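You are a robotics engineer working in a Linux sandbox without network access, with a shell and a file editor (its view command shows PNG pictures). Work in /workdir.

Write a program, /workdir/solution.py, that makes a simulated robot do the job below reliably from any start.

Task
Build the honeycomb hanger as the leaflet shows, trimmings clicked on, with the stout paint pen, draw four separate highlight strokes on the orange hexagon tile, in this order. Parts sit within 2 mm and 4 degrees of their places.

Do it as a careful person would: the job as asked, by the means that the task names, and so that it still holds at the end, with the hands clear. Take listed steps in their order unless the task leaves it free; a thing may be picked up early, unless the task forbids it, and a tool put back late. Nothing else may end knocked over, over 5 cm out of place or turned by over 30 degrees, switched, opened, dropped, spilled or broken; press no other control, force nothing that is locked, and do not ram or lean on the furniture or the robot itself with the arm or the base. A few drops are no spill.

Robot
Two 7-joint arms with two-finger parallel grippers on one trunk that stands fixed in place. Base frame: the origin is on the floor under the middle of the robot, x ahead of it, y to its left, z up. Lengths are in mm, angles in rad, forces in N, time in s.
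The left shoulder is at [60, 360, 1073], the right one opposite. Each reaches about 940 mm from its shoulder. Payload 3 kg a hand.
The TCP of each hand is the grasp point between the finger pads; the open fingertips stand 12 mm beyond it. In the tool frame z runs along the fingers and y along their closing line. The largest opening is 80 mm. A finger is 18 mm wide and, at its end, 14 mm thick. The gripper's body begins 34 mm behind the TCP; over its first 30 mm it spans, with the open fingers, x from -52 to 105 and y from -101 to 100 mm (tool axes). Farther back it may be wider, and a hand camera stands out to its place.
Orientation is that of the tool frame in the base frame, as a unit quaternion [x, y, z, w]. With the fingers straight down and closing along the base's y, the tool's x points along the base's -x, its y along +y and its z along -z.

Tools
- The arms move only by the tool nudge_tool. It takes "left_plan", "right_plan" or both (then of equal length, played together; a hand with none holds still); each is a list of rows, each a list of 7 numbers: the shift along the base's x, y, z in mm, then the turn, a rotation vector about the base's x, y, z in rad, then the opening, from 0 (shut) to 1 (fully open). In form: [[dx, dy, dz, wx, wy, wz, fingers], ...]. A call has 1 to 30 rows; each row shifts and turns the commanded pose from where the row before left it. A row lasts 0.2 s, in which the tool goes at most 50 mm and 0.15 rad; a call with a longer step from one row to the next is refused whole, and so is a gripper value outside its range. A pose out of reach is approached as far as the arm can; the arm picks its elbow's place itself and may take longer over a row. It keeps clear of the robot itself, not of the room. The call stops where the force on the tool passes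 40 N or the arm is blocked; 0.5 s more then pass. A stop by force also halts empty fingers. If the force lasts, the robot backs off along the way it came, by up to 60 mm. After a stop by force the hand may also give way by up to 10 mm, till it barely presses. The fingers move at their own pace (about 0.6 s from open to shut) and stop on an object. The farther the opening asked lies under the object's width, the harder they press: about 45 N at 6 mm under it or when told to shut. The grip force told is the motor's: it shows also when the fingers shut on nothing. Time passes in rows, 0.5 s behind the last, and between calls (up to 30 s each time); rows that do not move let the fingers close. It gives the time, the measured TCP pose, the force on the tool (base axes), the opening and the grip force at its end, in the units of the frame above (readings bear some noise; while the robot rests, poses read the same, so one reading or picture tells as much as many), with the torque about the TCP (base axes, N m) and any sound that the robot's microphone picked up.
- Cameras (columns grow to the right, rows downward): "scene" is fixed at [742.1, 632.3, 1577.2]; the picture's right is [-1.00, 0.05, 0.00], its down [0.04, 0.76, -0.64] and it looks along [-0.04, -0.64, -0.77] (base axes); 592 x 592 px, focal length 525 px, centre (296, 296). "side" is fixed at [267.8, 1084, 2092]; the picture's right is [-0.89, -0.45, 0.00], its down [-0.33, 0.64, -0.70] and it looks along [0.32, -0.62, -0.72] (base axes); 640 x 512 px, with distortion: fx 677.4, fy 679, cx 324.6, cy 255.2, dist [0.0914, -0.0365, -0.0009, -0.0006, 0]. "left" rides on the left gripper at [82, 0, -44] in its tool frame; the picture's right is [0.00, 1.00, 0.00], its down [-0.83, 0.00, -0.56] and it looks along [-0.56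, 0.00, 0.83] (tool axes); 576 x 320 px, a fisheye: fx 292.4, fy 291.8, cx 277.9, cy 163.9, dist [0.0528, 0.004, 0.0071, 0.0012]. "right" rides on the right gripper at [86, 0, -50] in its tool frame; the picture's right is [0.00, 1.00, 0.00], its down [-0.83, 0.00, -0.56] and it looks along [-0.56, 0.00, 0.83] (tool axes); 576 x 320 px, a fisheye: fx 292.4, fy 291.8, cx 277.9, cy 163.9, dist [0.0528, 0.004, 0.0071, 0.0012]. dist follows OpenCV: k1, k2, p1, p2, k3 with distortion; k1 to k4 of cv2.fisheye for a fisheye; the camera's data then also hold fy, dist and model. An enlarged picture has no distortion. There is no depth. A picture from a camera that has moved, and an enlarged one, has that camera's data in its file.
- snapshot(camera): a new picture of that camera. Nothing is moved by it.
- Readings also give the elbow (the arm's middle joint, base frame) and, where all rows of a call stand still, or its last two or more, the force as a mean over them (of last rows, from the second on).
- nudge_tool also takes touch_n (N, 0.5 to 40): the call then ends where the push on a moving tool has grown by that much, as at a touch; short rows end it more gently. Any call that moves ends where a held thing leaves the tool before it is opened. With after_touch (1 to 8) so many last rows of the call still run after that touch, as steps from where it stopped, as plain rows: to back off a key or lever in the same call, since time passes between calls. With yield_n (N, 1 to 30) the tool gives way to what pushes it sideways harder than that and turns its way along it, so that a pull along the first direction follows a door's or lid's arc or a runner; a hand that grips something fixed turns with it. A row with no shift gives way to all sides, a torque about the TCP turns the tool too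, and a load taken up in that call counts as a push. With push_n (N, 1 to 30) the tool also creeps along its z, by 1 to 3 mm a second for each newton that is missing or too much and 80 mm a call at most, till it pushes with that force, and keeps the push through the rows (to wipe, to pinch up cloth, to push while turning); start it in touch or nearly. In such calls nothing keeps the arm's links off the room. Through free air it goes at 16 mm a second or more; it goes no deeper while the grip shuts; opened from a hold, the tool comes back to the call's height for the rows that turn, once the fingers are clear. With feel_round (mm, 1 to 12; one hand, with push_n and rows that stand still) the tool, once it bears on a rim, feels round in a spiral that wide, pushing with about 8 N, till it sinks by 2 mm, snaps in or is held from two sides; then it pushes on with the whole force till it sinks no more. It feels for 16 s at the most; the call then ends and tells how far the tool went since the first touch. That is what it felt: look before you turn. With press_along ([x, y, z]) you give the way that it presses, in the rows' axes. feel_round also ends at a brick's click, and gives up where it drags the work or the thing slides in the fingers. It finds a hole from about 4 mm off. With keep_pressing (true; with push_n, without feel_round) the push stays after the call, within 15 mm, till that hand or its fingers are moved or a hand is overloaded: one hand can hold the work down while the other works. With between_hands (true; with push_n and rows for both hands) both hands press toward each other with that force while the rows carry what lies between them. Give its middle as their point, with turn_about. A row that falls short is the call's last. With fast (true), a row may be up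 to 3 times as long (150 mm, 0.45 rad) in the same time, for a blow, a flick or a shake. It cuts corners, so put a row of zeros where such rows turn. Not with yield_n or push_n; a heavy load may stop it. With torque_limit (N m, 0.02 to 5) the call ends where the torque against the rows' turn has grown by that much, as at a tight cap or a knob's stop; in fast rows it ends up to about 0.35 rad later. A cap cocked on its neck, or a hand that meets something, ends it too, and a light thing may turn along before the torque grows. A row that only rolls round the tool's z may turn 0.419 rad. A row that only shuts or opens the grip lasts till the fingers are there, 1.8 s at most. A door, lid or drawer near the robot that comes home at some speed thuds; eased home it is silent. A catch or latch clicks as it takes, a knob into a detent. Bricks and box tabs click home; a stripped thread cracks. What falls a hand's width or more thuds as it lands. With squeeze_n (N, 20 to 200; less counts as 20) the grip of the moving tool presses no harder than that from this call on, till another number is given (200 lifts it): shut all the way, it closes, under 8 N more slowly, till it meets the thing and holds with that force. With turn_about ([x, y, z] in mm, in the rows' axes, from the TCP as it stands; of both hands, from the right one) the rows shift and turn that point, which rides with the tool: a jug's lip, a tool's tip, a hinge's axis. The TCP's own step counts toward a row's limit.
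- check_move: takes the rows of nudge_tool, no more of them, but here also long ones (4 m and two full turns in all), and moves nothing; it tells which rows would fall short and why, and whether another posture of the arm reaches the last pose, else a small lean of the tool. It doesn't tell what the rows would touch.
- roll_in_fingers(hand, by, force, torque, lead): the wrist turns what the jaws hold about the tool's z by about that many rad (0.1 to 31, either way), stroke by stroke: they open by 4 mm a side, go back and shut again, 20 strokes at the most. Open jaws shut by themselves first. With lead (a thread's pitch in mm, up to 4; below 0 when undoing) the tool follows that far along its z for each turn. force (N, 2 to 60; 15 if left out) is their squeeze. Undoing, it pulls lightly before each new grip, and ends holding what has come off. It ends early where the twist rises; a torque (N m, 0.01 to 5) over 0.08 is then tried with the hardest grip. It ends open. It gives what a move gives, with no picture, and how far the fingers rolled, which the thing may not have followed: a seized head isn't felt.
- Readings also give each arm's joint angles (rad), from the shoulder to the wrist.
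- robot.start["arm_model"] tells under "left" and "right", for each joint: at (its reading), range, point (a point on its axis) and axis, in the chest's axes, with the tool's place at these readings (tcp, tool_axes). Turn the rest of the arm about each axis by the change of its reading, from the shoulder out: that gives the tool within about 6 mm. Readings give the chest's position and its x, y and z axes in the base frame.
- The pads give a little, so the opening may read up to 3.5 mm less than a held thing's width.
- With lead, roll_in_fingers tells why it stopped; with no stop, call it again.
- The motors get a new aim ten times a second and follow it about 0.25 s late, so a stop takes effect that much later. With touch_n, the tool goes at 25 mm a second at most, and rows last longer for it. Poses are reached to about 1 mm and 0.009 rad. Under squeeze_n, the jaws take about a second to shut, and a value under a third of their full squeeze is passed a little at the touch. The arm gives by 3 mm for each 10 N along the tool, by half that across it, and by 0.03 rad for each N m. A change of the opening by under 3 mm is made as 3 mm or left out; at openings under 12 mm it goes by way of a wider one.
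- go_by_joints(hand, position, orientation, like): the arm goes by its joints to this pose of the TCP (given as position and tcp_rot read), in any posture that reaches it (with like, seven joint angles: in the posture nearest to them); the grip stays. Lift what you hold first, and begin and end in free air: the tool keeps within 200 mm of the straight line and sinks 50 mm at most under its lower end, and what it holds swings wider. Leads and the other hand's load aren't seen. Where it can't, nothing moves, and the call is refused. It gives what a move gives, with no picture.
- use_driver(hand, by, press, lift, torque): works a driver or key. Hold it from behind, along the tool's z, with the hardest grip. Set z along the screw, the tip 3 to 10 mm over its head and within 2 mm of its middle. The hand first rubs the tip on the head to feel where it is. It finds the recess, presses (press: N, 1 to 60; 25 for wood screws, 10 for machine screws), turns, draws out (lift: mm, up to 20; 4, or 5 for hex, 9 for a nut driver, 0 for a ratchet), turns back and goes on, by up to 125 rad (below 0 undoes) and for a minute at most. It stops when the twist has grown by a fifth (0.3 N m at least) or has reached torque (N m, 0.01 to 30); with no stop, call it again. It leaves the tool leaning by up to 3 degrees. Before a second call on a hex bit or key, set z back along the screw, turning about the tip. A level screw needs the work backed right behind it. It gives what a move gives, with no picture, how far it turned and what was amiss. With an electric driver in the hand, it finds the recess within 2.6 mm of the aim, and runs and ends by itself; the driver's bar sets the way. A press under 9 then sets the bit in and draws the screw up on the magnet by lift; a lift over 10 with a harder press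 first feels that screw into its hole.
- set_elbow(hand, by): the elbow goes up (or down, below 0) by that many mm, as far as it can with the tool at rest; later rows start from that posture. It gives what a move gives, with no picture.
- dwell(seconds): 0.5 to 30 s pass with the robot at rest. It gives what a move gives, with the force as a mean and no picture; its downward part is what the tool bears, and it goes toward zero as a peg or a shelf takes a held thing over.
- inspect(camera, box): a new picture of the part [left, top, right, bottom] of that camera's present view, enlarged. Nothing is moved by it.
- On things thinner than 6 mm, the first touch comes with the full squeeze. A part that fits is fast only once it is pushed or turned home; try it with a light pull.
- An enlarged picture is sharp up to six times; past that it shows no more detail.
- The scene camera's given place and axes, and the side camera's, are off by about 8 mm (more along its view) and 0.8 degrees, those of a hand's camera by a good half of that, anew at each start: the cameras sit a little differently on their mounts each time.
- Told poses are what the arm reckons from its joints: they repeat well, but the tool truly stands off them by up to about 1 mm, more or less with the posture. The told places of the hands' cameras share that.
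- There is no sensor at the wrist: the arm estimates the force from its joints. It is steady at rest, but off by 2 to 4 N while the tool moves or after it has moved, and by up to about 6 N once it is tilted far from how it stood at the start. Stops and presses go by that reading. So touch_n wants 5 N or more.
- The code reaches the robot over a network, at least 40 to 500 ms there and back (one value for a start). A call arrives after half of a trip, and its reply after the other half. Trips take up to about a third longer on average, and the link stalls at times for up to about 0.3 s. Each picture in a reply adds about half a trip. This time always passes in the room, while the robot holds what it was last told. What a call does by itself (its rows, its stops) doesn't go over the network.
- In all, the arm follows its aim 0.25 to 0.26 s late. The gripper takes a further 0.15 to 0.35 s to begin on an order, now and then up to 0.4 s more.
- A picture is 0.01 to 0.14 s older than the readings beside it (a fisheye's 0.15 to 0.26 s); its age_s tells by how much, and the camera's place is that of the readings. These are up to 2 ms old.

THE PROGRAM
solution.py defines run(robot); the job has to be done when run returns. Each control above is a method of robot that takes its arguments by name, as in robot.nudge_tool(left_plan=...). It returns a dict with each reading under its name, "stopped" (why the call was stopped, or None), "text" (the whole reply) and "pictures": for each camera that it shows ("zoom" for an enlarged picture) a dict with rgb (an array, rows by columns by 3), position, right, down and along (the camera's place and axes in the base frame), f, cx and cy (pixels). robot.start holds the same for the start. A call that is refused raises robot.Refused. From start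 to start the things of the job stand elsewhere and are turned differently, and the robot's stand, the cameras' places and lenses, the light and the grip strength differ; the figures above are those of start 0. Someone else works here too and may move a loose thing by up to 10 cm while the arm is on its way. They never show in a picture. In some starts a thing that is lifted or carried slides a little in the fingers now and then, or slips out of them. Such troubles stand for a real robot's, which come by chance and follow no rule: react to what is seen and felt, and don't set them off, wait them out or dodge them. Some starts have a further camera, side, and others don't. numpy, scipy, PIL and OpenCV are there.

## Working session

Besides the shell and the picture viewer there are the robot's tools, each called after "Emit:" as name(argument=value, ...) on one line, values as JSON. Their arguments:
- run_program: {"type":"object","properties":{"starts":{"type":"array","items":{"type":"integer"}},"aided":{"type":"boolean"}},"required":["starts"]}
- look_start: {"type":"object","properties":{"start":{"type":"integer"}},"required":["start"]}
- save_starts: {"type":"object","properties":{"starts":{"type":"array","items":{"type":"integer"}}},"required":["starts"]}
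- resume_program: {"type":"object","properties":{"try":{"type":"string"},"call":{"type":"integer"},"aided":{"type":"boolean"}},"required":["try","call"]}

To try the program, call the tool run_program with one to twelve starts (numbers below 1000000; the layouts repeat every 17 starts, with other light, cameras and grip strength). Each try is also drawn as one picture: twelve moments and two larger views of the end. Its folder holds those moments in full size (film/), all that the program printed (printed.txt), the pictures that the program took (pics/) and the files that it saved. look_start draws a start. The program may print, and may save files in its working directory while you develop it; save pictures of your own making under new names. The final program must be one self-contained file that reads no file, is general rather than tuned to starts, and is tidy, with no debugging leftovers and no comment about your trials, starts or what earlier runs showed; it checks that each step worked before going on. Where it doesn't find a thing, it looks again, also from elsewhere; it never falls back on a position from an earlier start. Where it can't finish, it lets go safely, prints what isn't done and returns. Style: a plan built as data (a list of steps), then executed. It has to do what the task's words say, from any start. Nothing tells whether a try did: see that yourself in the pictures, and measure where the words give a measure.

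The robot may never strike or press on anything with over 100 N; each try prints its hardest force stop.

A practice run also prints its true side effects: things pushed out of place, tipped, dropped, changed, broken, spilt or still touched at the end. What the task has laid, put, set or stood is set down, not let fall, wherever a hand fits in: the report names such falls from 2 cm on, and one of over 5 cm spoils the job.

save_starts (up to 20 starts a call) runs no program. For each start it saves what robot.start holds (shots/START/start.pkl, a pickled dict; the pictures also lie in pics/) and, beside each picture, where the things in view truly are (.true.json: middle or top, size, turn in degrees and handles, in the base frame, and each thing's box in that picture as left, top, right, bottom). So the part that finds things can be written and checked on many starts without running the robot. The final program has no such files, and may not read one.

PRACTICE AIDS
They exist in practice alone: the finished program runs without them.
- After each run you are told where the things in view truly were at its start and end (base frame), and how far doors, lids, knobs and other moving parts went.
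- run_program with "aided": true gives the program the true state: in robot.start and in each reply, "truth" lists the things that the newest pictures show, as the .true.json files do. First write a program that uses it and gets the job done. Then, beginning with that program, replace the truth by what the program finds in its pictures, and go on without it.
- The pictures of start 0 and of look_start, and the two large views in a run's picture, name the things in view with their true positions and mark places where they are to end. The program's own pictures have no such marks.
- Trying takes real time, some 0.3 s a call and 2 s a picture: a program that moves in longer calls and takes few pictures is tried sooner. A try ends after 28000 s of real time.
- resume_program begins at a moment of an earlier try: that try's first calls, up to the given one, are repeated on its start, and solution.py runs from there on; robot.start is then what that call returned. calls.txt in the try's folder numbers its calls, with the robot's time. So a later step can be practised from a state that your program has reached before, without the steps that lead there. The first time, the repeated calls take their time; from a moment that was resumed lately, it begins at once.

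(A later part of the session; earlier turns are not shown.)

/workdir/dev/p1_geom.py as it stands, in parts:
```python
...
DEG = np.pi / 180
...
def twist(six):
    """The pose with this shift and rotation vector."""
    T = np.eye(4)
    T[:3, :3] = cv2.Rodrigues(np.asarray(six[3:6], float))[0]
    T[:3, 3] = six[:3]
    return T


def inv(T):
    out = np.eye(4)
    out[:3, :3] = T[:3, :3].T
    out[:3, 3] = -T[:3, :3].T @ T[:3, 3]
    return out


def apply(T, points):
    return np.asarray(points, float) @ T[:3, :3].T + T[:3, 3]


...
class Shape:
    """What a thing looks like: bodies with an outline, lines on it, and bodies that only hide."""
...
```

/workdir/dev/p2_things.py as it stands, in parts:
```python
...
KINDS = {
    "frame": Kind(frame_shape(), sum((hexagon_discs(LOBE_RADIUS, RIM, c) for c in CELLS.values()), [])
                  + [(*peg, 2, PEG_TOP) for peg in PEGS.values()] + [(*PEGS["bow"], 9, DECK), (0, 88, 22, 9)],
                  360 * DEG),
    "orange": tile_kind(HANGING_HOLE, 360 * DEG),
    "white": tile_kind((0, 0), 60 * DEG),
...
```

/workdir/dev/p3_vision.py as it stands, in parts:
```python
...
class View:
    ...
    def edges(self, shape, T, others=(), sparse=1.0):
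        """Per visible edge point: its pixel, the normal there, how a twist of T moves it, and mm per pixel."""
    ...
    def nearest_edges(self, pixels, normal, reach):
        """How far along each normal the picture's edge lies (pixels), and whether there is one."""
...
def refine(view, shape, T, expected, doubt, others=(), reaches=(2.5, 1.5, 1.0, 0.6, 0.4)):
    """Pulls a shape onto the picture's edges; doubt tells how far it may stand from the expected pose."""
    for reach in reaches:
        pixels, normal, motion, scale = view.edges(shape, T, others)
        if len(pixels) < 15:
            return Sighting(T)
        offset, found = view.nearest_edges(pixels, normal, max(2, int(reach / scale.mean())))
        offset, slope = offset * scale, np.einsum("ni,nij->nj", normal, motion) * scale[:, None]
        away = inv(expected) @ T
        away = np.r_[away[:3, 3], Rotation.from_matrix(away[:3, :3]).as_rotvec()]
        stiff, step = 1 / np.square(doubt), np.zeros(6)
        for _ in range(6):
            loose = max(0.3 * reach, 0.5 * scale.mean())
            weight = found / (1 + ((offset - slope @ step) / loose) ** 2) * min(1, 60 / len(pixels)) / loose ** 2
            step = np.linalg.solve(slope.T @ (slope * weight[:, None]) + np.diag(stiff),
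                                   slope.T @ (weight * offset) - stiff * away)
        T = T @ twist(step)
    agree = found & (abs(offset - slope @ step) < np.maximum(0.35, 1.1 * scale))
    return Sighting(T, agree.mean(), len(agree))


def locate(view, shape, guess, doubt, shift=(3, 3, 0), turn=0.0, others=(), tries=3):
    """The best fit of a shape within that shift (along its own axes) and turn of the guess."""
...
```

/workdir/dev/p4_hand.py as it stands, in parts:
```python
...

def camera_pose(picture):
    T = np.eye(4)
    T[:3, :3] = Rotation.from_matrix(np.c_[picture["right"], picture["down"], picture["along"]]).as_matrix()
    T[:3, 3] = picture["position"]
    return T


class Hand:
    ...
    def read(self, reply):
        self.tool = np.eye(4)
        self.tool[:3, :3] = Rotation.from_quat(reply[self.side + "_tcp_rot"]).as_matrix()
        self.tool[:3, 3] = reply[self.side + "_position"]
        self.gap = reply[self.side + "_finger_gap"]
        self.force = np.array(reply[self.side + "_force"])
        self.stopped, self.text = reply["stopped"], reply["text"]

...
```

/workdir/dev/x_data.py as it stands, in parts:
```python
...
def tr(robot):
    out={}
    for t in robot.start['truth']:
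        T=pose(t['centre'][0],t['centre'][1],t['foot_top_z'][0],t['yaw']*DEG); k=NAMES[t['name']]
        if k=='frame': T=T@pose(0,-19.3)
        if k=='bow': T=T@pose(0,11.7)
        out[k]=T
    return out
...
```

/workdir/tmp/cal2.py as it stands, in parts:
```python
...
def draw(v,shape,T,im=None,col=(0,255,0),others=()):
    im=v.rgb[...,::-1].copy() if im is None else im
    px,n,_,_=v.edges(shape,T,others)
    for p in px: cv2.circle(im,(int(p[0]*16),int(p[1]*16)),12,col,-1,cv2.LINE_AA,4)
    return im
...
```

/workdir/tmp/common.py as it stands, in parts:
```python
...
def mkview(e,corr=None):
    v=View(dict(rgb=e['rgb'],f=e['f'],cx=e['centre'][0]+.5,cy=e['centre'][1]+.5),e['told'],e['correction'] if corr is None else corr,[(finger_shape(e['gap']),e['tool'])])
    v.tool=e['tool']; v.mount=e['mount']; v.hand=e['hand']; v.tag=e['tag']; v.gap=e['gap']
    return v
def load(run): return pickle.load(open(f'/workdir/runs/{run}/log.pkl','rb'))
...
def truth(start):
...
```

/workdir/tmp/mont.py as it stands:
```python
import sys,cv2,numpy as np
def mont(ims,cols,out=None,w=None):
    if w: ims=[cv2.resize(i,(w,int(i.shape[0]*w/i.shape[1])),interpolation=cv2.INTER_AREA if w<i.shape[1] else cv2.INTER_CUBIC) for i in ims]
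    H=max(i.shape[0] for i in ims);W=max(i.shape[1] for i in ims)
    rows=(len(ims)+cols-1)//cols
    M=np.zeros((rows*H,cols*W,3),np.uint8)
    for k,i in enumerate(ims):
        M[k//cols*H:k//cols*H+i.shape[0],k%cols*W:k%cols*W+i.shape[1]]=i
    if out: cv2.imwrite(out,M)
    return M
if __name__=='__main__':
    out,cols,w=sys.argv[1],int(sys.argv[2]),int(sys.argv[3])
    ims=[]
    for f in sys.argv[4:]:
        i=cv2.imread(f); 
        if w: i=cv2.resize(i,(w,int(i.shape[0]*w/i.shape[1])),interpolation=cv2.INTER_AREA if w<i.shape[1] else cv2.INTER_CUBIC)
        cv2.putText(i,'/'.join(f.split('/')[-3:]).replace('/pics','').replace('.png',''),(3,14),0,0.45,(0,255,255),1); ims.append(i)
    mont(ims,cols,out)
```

View /workdir/tmp/b.png

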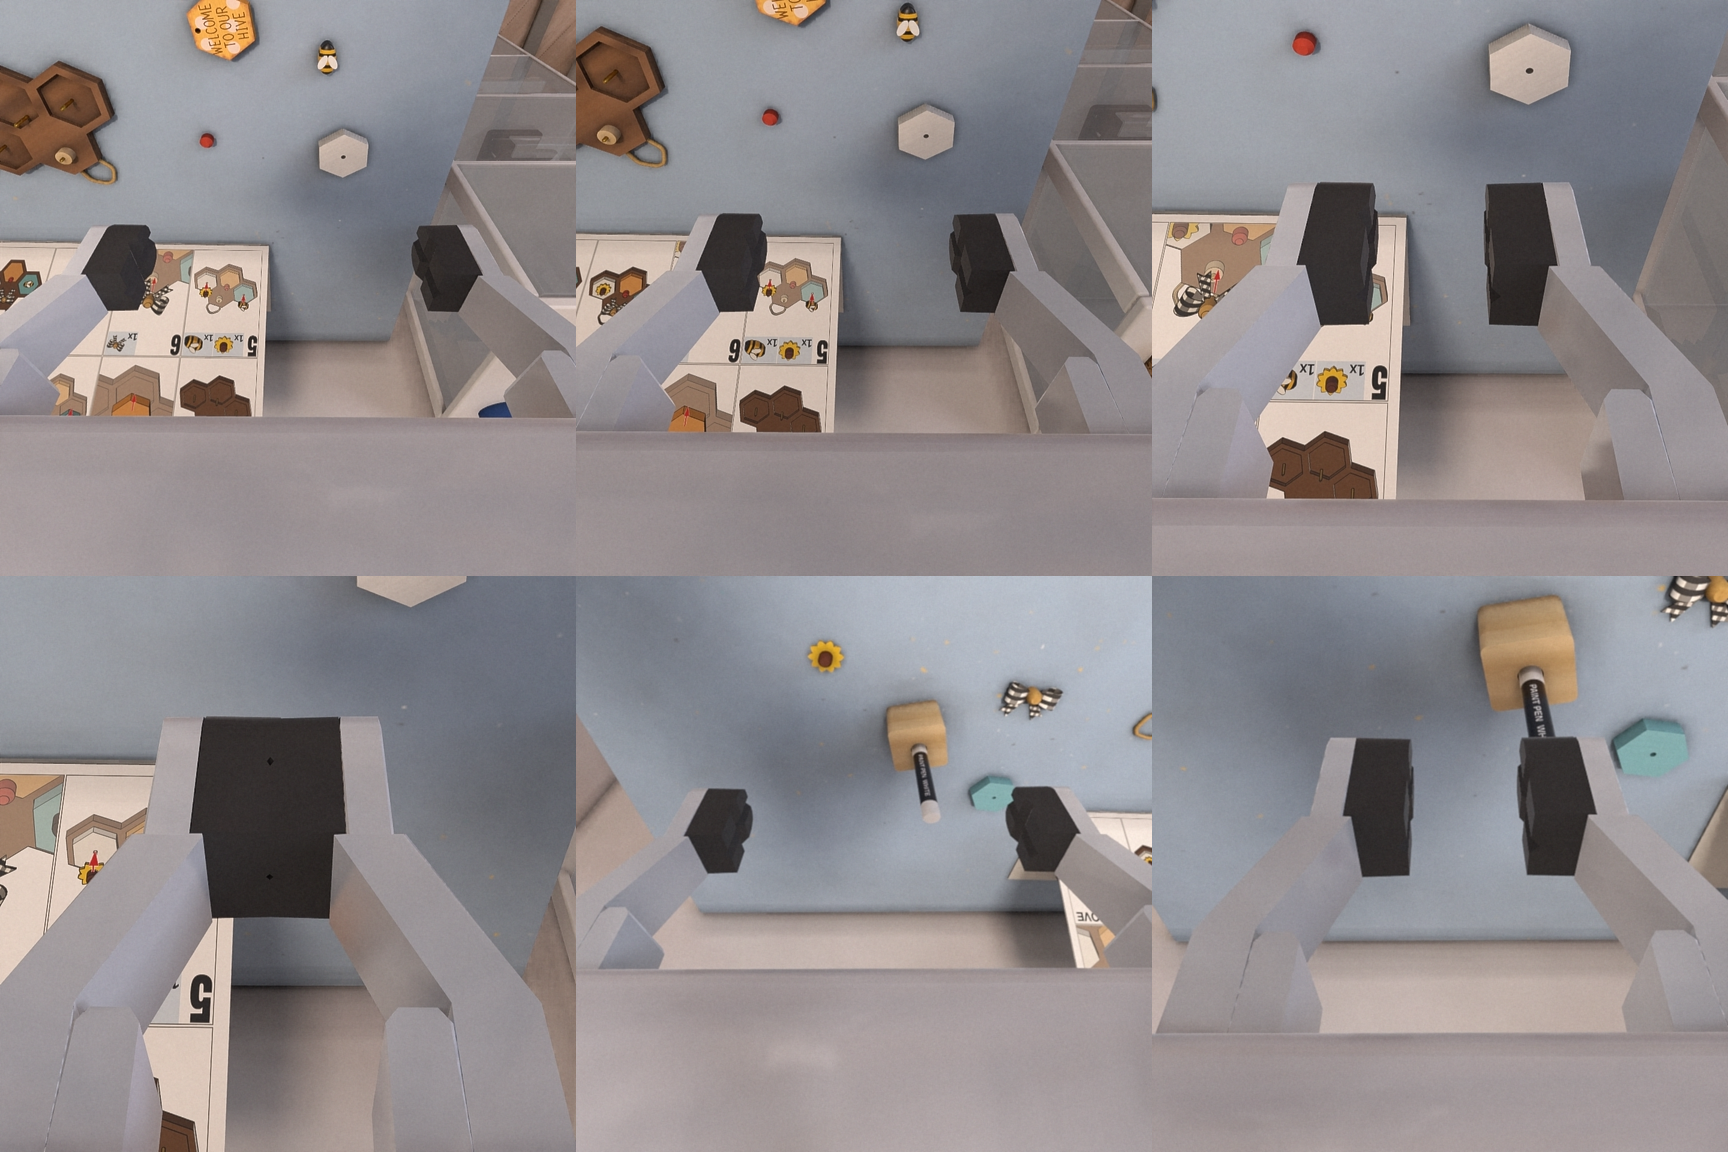

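```bash
cd /workdir; cat > tmp/gfit.py <<'E'
from cal2 import *
from scipy.spatial import cKDTree
def gfit(make,P,obs,reaches=(1.5,1,.6,.4,.3),prior=3.0,fixed=(),verbose=True):
    """make(P,ob)->(shape,T,others); obs: list of dict(view=..)"""
    P=dict(P); keys=[k for k in P if k not in fixed]; x0=np.array([P[k] for k in keys],float); x=x0.copy()
    for reach in reaches:
        Q={**P,**dict(zip(keys,x))}; tg=[]; base=[]
        for ob in obs:
            v=ob['view']; sh,T,oth=make(Q,ob); px,n,_,sc=v.edges(sh,T,oth)
            off,f=v.nearest_edges(px,n,max(2,int(reach/sc.mean()))); tg.append((px[f],n[f],off[f]*sc[f],sc[f]))
        def dev(xx):
            Q={**P,**dict(zip(keys,xx))}; out=[]
            for ob,(p0,n0,off,sc) in zip(obs,tg):
                sh,T,oth=make(Q,ob); px,n,_,_=ob['view'].edges(sh,T,oth)
                k=cKDTree(np.c_[px,n[:,0]**2*5,n[:,0]*n[:,1]*5]).query(np.c_[p0,n0[:,0]**2*5,n0[:,0]*n0[:,1]*5])[1]
                out.append(((px[k]-p0)*n0).sum(1)*sc)
            return np.concatenate(out)
        h=0.02; J=np.array([(dev(x+h*e)) /h for e in np.eye(len(x))]).T; J[abs(J)>8]=0
        r=np.concatenate([t[2] for t in tg]); d=np.zeros(len(x))
        for _ in range(8):
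            s=max(.3*reach,.08); w=1/(1+((r-J@d)/s)**2)/s**2*0.2
            H=J.T@(J*w[:,None])+np.eye(len(x))/prior**2
            d=np.linalg.solve(H,J.T@(w*r)-(x-x0)/prior**2)
        x=x+d
    sd=np.sqrt(np.diag(np.linalg.inv(H)))
    if verbose: print('med res %.3f n %d'%(np.median(abs(r-J@d)),len(r)),' '.join('%s=%.2f(%.2f)'%t for t in zip(keys,x,sd)))
    return {**P,**dict(zip(keys,x))}
CAL=pickle.load(open('/workdir/tmp/cal2.pkl','rb'))
E
cat > tmp/fing.py <<'E'
from gfit import *
obs=[]
for s,hand in [(30,'left'),(26,'left'),(26,'right'),(27,'right')]:
    for e in load(f'010_start{s}'):
        if e['hand']==hand and e['tag'].endswith('fingers'):
            v=mkview(e,CAL[s,hand][0]); v.hiders=[]; obs.append(dict(view=v,s=s))
def fshape(P,g):
    pad=np.array([[P['ax'],2,P['az']],[P['ax'],P['by'],P['az']],[P['cx'],P['cy'],P['cz']],[P['dx'],P['cy'],P['dz']],[P['dx'],2,P['dz']]])
    pad[:,1]+=g/2
    return Shape(lines=[pad,pad*[1,-1,1],[(P['ex'],-25,P['ez']),(P['ex'],25,P['ez'])]],step=.7)
def make(P,ob): return fshape(P,ob['view'].gap),ob['view'].tool,()
P=dict(ax=9,az=12,by=9,cx=9,cy=9,cz=-9,dx=-9,dz=-9,ex=32,ez=-36)
if __name__=='__main__':
    v=obs[6]['view']; print(v.gap)
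    # back-project a few clicked corners
    for name,px,x in (('B',(1320-1152,183),9),('C',(1308-1152,266),9),('D',(1322-1152,324),-9),('body',(288,499),32)):
        C=inv(v.tool)@v.camera; d=C[:3,:3]@np.r_[(np.array(px)-v.centre)/v.f,1]; print(name,C[:3,3]+d*(x-C[0,3])/d[0])
E
python3 tmp/fing.py
```

```text
19.9
B [  9.         -18.84133428   9.38935051]
C [  9.         -17.75084056  -6.0558039 ]
D [ -9.         -18.02614894  -5.43662198]
body [ 32.           2.24993506 -39.23273898]
```

```bash
cd /workdir; cat > tmp/fing2.py <<'E'
from fing import *
P=dict(ax=8,az=11,by=8.8,cx=9,cy=8,cz=-6,dx=-9,dz=-5.5,ex=32,ez=-39.2)
P=gfit(make,P,obs,reaches=(2,1.5,1,.6,.4,.3),prior=5)
ims=[draw(o['view'],*make(P,o)[:2]) for o in obs[4:8]+obs[12:14]]
mont(ims,3,'tmp/a.png')
for o in obs:
    v=o['view']; sh,T,_=make(P,o); g=refine(v,sh,T,T,np.array([5,5,5,.01,.01,.01]),reaches=(1,.6,.4,.3)); e=six(inv(T)@g.pose); print(o['s'],v.hand,v.gap,'q%.2f'%g.quality,e[:3].round(2),(e[3:]/DEG).round(2))
E
python3 tmp/fing2.py
```

```text
med res 0.075 n 2387 ax=8.20(0.18) az=10.13(0.14) by=9.88(0.08) cx=11.63(0.09) cy=8.15(0.03) cz=-6.10(0.05) dx=-8.02(0.10) dz=-5.97(0.05) ex=12.99(0.15) ez=-34.26(0.04)
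30 left 80.0 q0.98 [-0.42 -0.02  0.09] [0.04 0.31 0.04]
30 left 49.9 q0.96 [-0.18 -0.    0.02] [0.01 0.24 0.  ]
30 left 20.1 q0.60 [-0.59 -0.01  0.29] [-0.1  -0.25 -0.04]
30 left 0.0 q0.44 [-0.2  -0.05  0.08] [-0.16 -0.21  0.  ]
26 left 80.1 q0.96 [ 0.09 -0.04 -0.06] [-0.07 -0.12 -0.16]
26 left 50.0 q0.96 [ 0.26  0.01 -0.13] [-0.03 -0.2  -0.09]
26 left 19.9 q0.88 [ 0.22 -0.01 -0.1 ] [-0.01 -0.18 -0.06]
26 left 0.0 q0.42 [ 0.25 -0.07 -0.11] [ 0.08 -0.26  0.22]
26 right 80.1 q0.98 [-0.16  0.14  0.18] [-0.08  0.27 -0.12]
26 right 50.0 q0.97 [0.01 0.15 0.14] [-0.06  0.24 -0.07]
26 right 19.9 q0.88 [-0.02  0.13  0.15] [-0.05  0.24 -0.02]
26 right 0.0 q0.43 [ 0.24 -0.04  0.06] [ 0.25 -0.1   0.19]
27 right 80.0 q0.96 [-1.1   1.08  0.18] [-0.04 -0.3   0.05]
27 right 50.0 q0.95 [-0.95  1.09  0.2 ] [-0.05 -0.18 -0.04]
27 right 19.9 q0.87 [-1.07  1.06  0.23] [-0.09 -0.22 -0.04]
27 right 0.0 q0.67 [-0.97 -0.19  0.19] [-0.04 -0.3   0.07]
```

View /workdir/tmp/a.png

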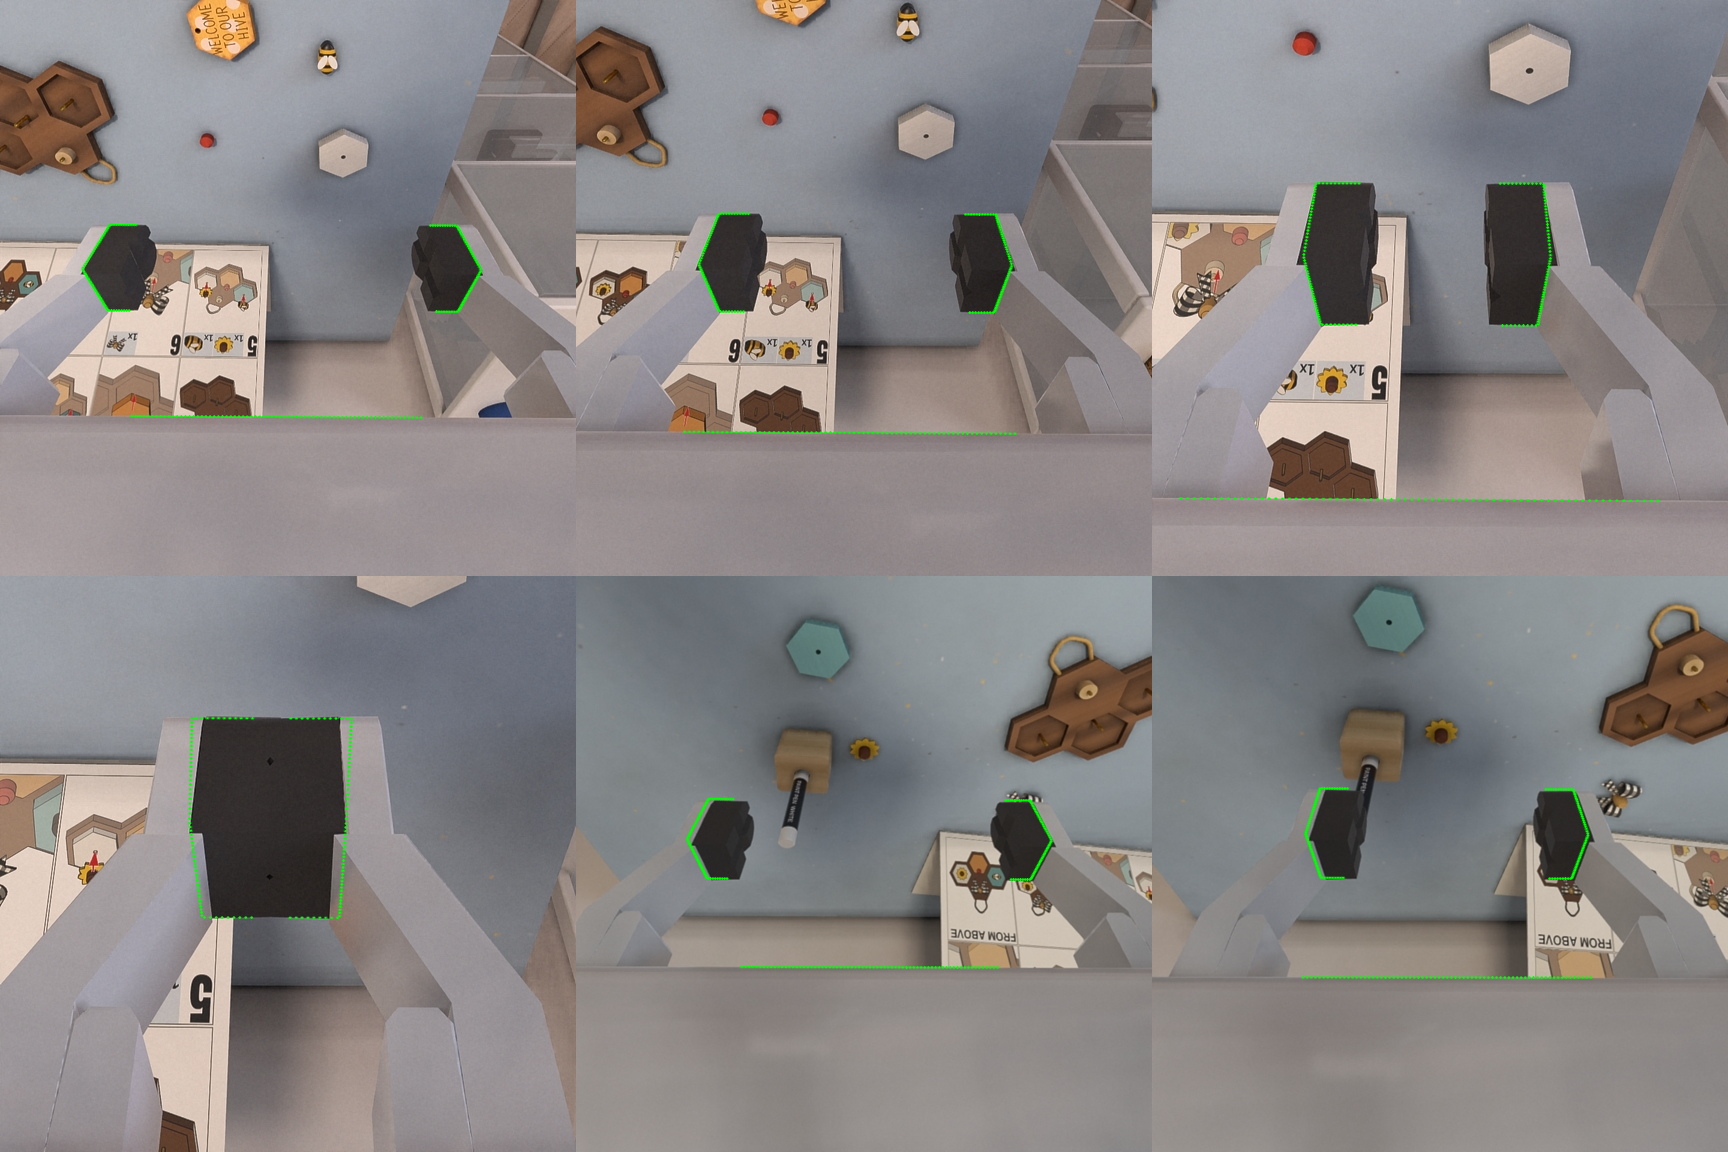

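```bash
cd /workdir; cat > tmp/fing3.py <<'E'
from gfit import *
G={}
for s in (30,26,27):
  for hand in('left','right'):
    G[s,hand]=[]
    for e in load(f'010_start{s}'):
        if e['hand']==hand and e['tag'].endswith('fingers') and e['gap']>10:
            v=mkview(e,CAL[s,hand][0]); v.hiders=[]; G[s,hand].append(dict(view=v,s=s))
GOOD=[(30,'left'),(26,'left'),(26,'right'),(27,'right')]
def fshape(P,g):
    tip=[[P['ax'],2,P['az']],[P['ax'],9,P['az']]]
    back=[[P['bx'],P['by'],P['az']-1],[P['b2x'],P['b2y'],-4.5]]
    root=[[9,P['cy'],P['cz']],[-7,P['dy'],P['dz2']]]
    far=[[P['dx'],7,P['dz']],[P['dx'],2,P['dz']]]
    L=[np.array(l)+[0,g/2,0] for l in(tip,back,root,far)]
    return Shape(lines=L+[l*[1,-1,1] for l in L]+[[(P['ex'],-20,P['ez']),(P['ex'],20,P['ez'])]],step=.5)
def make(P,ob): return fshape(P,ob['view'].gap),ob['view'].tool,()
P=dict(ax=8.2,az=10.1,bx=8.3,by=9.8,b2x=9,b2y=9,cy=8.1,cz=-6.1,dy=8.1,dz2=-6,dx=-8,dz=-6,ex=13,ez=-34.3)
def fitcam(P,obs):
    # joint 6-dof of the tool over the views
    D=np.eye(4)
    for reach in (1.5,1,.6,.4,.3):
        A=[];r=[]
        for o in obs:
            v=o['view']; px,n,m,sc=v.edges(fshape(P,v.gap),v.tool@D); off,f=v.nearest_edges(px,n,max(2,int(reach/sc.mean())))
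            A.append((np.einsum('ni,nij->nj',n,m)*sc[:,None])[f]); r.append((off*sc)[f])
        A=np.vstack(A); r=np.concatenate(r); d=np.zeros(6)
        for _ in range(6):
            w=1/(1+((r-A@d)/(.3*reach))**2); d=np.linalg.solve(A.T@(A*w[:,None])+1e-6*np.eye(6),A.T@(w*r))
        D=D@twist(d)
    return D
for it in range(5):
    Ds={k:fitcam(P,o) for k,o in G.items()}
    for k,o in G.items():
        for ob in o: v=ob['view']; v.camera=v.tool@inv(Ds[k])@inv(v.tool)@v.camera
    # gauge: mean offset to the multi-view calibrations
    off={k:six(inv(G[k][0]['view'].tool)@G[k][0]['view'].told@CAL[k][0]@inv(G[k][0]['view'].camera)@G[k][0]['view'].tool) for k in G}
    m=np.mean([off[k] for k in GOOD],0); m[1]=m[3]=m[5]=0
    for k,o in G.items():
        for ob in o: v=ob['view']; v.camera=v.tool@twist(m)@inv(v.tool)@v.camera
    P=gfit(make,P,sum(G.values(),[]),reaches=(.8,.5,.3),prior=3)
for k in G:
    v=G[k][0]['view']; c=six(inv(v.told)@v.camera); print(k,'vs multi',off[k][:3].round(2),(off[k][3:]/DEG).round(2),'corr',c[:3].round(2),(c[3:]/DEG).round(2))
    for o in G[k]:
        v=o['view']; true=v.camera.copy(); v.camera=v.told.copy(); sh=fshape(P,v.gap)
        g=locate(v,sh,v.tool,np.array([6,6,6,.006,.006,.006]),(12,12,12)); 
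        e=six(inv(v.tool)@true@inv(v.told)@g.pose); print('    gap',v.gap,'q%.2f'%g.quality,e[:3].round(2),(e[3:]/DEG).round(2)); v.camera=true
print({k:round(x,2) for k,x in P.items()})
E
time python3 tmp/fing3.py
```

```text
med res 0.023 n 4029 ax=7.71(0.21) az=10.34(0.16) bx=8.52(0.10) by=9.55(0.05) b2x=8.79(0.10) b2y=9.48(0.05) cy=8.12(0.04) cz=-5.99(0.05) dy=8.08(0.04) dz2=-6.02(0.05) dx=-7.84(0.29) dz=-6.07(0.14) ex=12.98(0.08) ez=-34.26(0.02)
med res 0.021 n 4045 ax=7.41(0.21) az=10.57(0.16) bx=8.54(0.10) by=9.54(0.04) b2x=8.80(0.10) b2y=9.49(0.04) cy=8.12(0.04) cz=-6.00(0.05) dy=8.07(0.04) dz2=-6.03(0.06) dx=-7.88(0.29) dz=-6.06(0.14) ex=13.00(0.09) ez=-34.27(0.02)
med res 0.021 n 4058 ax=7.25(0.21) az=10.69(0.16) bx=8.54(0.10) by=9.54(0.05) b2x=8.81(0.09) b2y=9.49(0.04) cy=8.12(0.04) cz=-6.00(0.05) dy=8.07(0.04) dz2=-6.03(0.05) dx=-8.03(0.29) dz=-5.98(0.14) ex=13.01(0.09) ez=-34.27(0.02)
med res 0.021 n 4066 ax=7.15(0.21) az=10.77(0.16) bx=8.54(0.10) by=9.54(0.05) b2x=8.80(0.09) b2y=9.49(0.04) cy=8.12(0.04) cz=-6.00(0.05) dy=8.07(0.04) dz2=-6.03(0.05) dx=-8.12(0.29) dz=-5.93(0.14) ex=13.03(0.09) ez=-34.28(0.02)
med res 0.021 n 4062 ax=7.09(0.21) az=10.81(0.16) bx=8.54(0.10) by=9.54(0.05) b2x=8.81(0.09) b2y=9.49(0.04) cy=8.12(0.04) cz=-6.00(0.05) dy=8.07(0.04) dz2=-6.03(0.05) dx=-8.23(0.29) dz=-5.88(0.14) ex=13.04(0.09) ez=-34.28(0.02)
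(30, 'left') vs multi [-0.05 -0.01  0.  ] [0.03 0.22 0.06] corr [-2.22 -2.26  2.08] [-0.07  0.2   0.34]
    gap 80.0 q1.00 [-0.   -0.03 -0.01] [-0.03 -0.03 -0.05]
    gap 49.9 q1.00 [ 0.06 -0.   -0.03] [-0.05 -0.08 -0.04]
    gap 20.1 q1.00 [-0.27 -0.01  0.19] [-0.14 -0.27 -0.05]
(30, 'right') vs multi [-0.79 -1.19 -0.31] [-0.02 -0.24  0.08] corr [ 1.11  6.85 -2.33] [ 0.11 -0.07  0.29]
    gap 80.0 q1.00 [-0.14  4.94  0.06] [-0.01  0.04 -0.24]
    gap 49.9 q0.99 [-0.13  4.97  0.03] [ 0.07 -0.01 -0.1 ]
    gap 20.1 q1.00 [-0.5   4.91  0.26] [-0.05  0.26  0.08]
(26, 'left') vs multi [ 0.51 -0.   -0.18] [-0.04 -0.18 -0.08] corr [ 2.87  3.53 -0.03] [ 0.02 -0.51  0.07]
    gap 80.1 q0.99 [-0.04  0.06  0.03] [0.11 0.07 0.16]
    gap 50.0 q0.99 [-0.01  0.04 -0.01] [ 0.1  -0.01  0.17]
    gap 19.9 q0.99 [ 0.14 -0.01 -0.07] [ 0.08 -0.1   0.19]
(26, 'right') vs multi [0.23 0.15 0.08] [-0.06  0.2  -0.1 ] corr [ 2.03 -1.54 -1.82] [ 0.07  0.33 -0.07]
    gap 80.1 q1.00 [-0.02 -0.04  0.01] [-0.06  0.01 -0.11]
    gap 50.0 q1.00 [ 0.01 -0.02 -0.  ] [-0.06 -0.01 -0.12]
    gap 19.9 q0.99 [ 0.08 -0.   -0.04] [-0.03 -0.04 -0.06]
(27, 'left') vs multi [-0.62  0.34  0.06] [-0.2   0.17 -0.08] corr [-2.3  -6.91 -4.03] [-0.26 -0.34 -0.29]
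    gap 80.0 q0.99 [ 0.02  0.04 -0.02] [ 0.06 -0.03  0.09]
    gap 50.0 q1.00 [-0.06  0.03  0.01] [ 0.05 -0.01  0.09]
    gap 19.9 q1.00 [ 0.06 -0.02 -0.01] [ 0.04 -0.06  0.07]
(27, 'right') vs multi [-0.69  1.08  0.1 ] [-0.04 -0.23 -0.02] corr [-2.81  0.77 -9.66] [ 0.25  0.2  -0.37]
    gap 80.0 q0.67 [ 3.84  1.87 -2.02] [ 0.14 -0.43 -0.91]
    gap 50.0 q1.00 [-0.09  0.   -0.04] [-0.06  1.49 -0.16]
    gap 19.9 q0.93 [ 0.06 -0.01 -0.1 ] [-0.14  0.78 -0.17]
{'ax': np.float64(7.09), 'az': np.float64(10.81), 'bx': np.float64(8.54), 'by': np.float64(9.54), 'b2x': np.float64(8.81), 'b2y': np.float64(9.49), 'cy': np.float64(8.12), 'cz': np.float64(-6.0), 'dy': np.float64(8.07), 'dz2': np.float64(-6.03), 'dx': np.float64(-8.23), 'dz': np.float64(-5.88), 'ex': np.float64(13.04), 'ez': np.float64(-34.28)}
real	0m5.716s
user	0m5.660s
sys	0m0.303s
```

```bash
cd /workdir; python3 - <<'E'
s=open('dev/p4_hand.py').read()
s=s.replace('''def camera_pose(picture):''','''def pad_edges(gap):
    """The edges of the dark finger pads that the hand's camera sees."""
    edges = np.array([[(7.1, 2, 10.8), (7.1, 9, 10.8)], [(8.6, 9.5, 9.8), (8.8, 9.5, -4.5)],
                      [(9, 8.1, -6), (-7, 8.1, -6)], [(-8.2, 7, -5.9), (-8.2, 2, -5.9)]]) + [0, gap / 2, 0]
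    return np.vstack([edges, edges * [1, -1, 1]])


def camera_pose(picture):''')
open('dev/p4_hand.py','w').write(s)
E
cat >> tmp/common.py <<'E'
def fingercal(e):
    v=mkview(e,np.eye(4)); v.hiders=[]
    sh=Shape(lines=apply(inv(e['mount']),pad_edges(e['gap'])),step=.5); T=v.told
    for shift,turn in ((14,.001),(3,.005)):
        g=locate(v,sh,T,np.r_[3*[8],3*[turn]],(shift,)*3); T=g.pose
    return inv(g.pose)@v.told,g.quality
E
cat > tmp/parts4.py <<'E'
from gfit import *
FC={}
for s in (30,26,27):
  for hand in('left','right'):
    for e in load(f'010_start{s}'):
        if e['hand']==hand and e['tag'].endswith('fingers') and e['gap']>10:
            C,q=fingercal(e); 
            if abs(e['gap']-50)<1: FC[s,hand]=C
            if __name__=='__main__': c=six(C); print(s,hand,e['gap'],'q%.2f'%q,c[:3].round(2),(c[3:]/DEG).round(2))
pickle.dump(FC,open('tmp/fc.pkl','wb'))
L=load('010_start30'); tr=truth(30)
for out,ks in (('a',('bead','bow')),('b',('pen',))):
    ims=[]
    for k in ks:
        for e in L:
            if e['tag'].endswith(':'+k):
                v=mkview(e,FC[30,e['hand']]); g=locate(v,KINDS[k].shape,tr[k],np.array([3,3,1,.003,.003,.05]),(4,4,0),0); print(k,'%.2f'%g.quality,six(inv(tr[k])@g.pose).round(2))
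                ims.append(draw(v,KINDS[k].shape,g.pose) if k!='pen' else draw(v,KINDS['stand'].shape,tr['stand'],draw(v,KINDS[k].shape,g.pose)))
    mont(ims,4,f'tmp/{out}.png',450)
E
python3 tmp/parts4.py
```

```text
30 left 80.0 q1.00 [-2.16 -2.23  2.08] [-0.05  0.18  0.36]
30 left 49.9 q1.00 [-2.09 -2.21  2.15] [-0.07  0.12  0.35]
30 left 20.1 q1.00 [-2.02 -2.09  1.64] [0.1  0.05 0.29]
30 right 80.0 q0.99 [-3.78  6.56 -2.36] [-0.01 -0.07  0.44]
30 right 49.9 q0.99 [-3.92  6.47 -2.29] [-0.06  0.01  0.41]
30 right 20.1 q0.99 [-3.93  6.48 -2.76] [ 0.04 -0.01  0.25]
26 left 80.1 q0.99 [ 2.21  3.38 -0.03] [-0.06 -0.22 -0.04]
26 left 50.0 q1.00 [ 2.33  3.44 -0.  ] [-0.03 -0.25 -0.03]
26 left 19.9 q1.00 [2.38 3.56 0.13] [-0.01 -0.24 -0.02]
26 right 80.1 q0.99 [ 2.33 -1.65 -1.78] [ 0.01  0.2  -0.01]
26 right 50.0 q1.00 [ 2.29 -1.61 -1.76] [ 0.02  0.21 -0.01]
26 right 19.9 q0.99 [ 2.22 -1.63 -1.66] [-0.02  0.22 -0.07]
27 left 80.0 q1.00 [-2.52 -6.7  -4.1 ] [-0.15 -0.25 -0.34]
27 left 50.0 q1.00 [-2.47 -6.73 -4.18] [-0.13 -0.28 -0.34]
27 left 19.9 q1.00 [-2.48 -6.45 -4.2 ] [-0.02 -0.24 -0.33]
27 right 80.0 q0.98 [-2.46  0.23 -9.45] [-0.03  0.05 -0.33]
27 right 50.0 q0.99 [-2.55  0.22 -9.5 ] [-0.05  0.09 -0.28]
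27 right 19.9 q0.99 [-2.52  0.36 -9.4 ] [ 0.    0.07 -0.28]
bead 0.88 [-0.49  0.36  0.14  0.    0.    0.  ]
bead 0.72 [-2.64 -0.37  0.11  0.    0.    0.  ]
bead 0.99 [-0.51 -0.86 -0.45 -0.    0.    0.  ]
bead 0.84 [-0.19 -0.92 -0.19 -0.    0.   -0.  ]
bead 0.72 [ 1.01 -2.01 -0.6  -0.   -0.    0.01]
bead 0.85 [ 0.91 -0.92 -0.48 -0.   -0.    0.  ]
bow 0.65 [-0.06 -0.45  0.64  0.    0.    0.  ]
bow 0.61 [ 1.59  0.08 -0.26  0.    0.    0.  ]
bow 0.66 [-0.16 -0.01  0.42  0.    0.    0.  ]
bow 0.64 [-0.03  1.43  0.14 -0.   -0.    0.01]
bow 0.52 [-2.85  1.79 -0.63  0.    0.    0.01]
bow 0.59 [-2.69 -0.53  0.22 -0.    0.   -0.  ]
pen 0.50 [ 2.06  1.29 -0.51  0.    0.    0.  ]
pen 0.80 [-0.16  0.03  2.76 -0.01  0.01  0.01]
pen 0.47 [-0.79 -4.99 -0.49 -0.    0.   -0.  ]
pen 0.58 [-3.08  0.04  0.57 -0.    0.   -0.  ]
```

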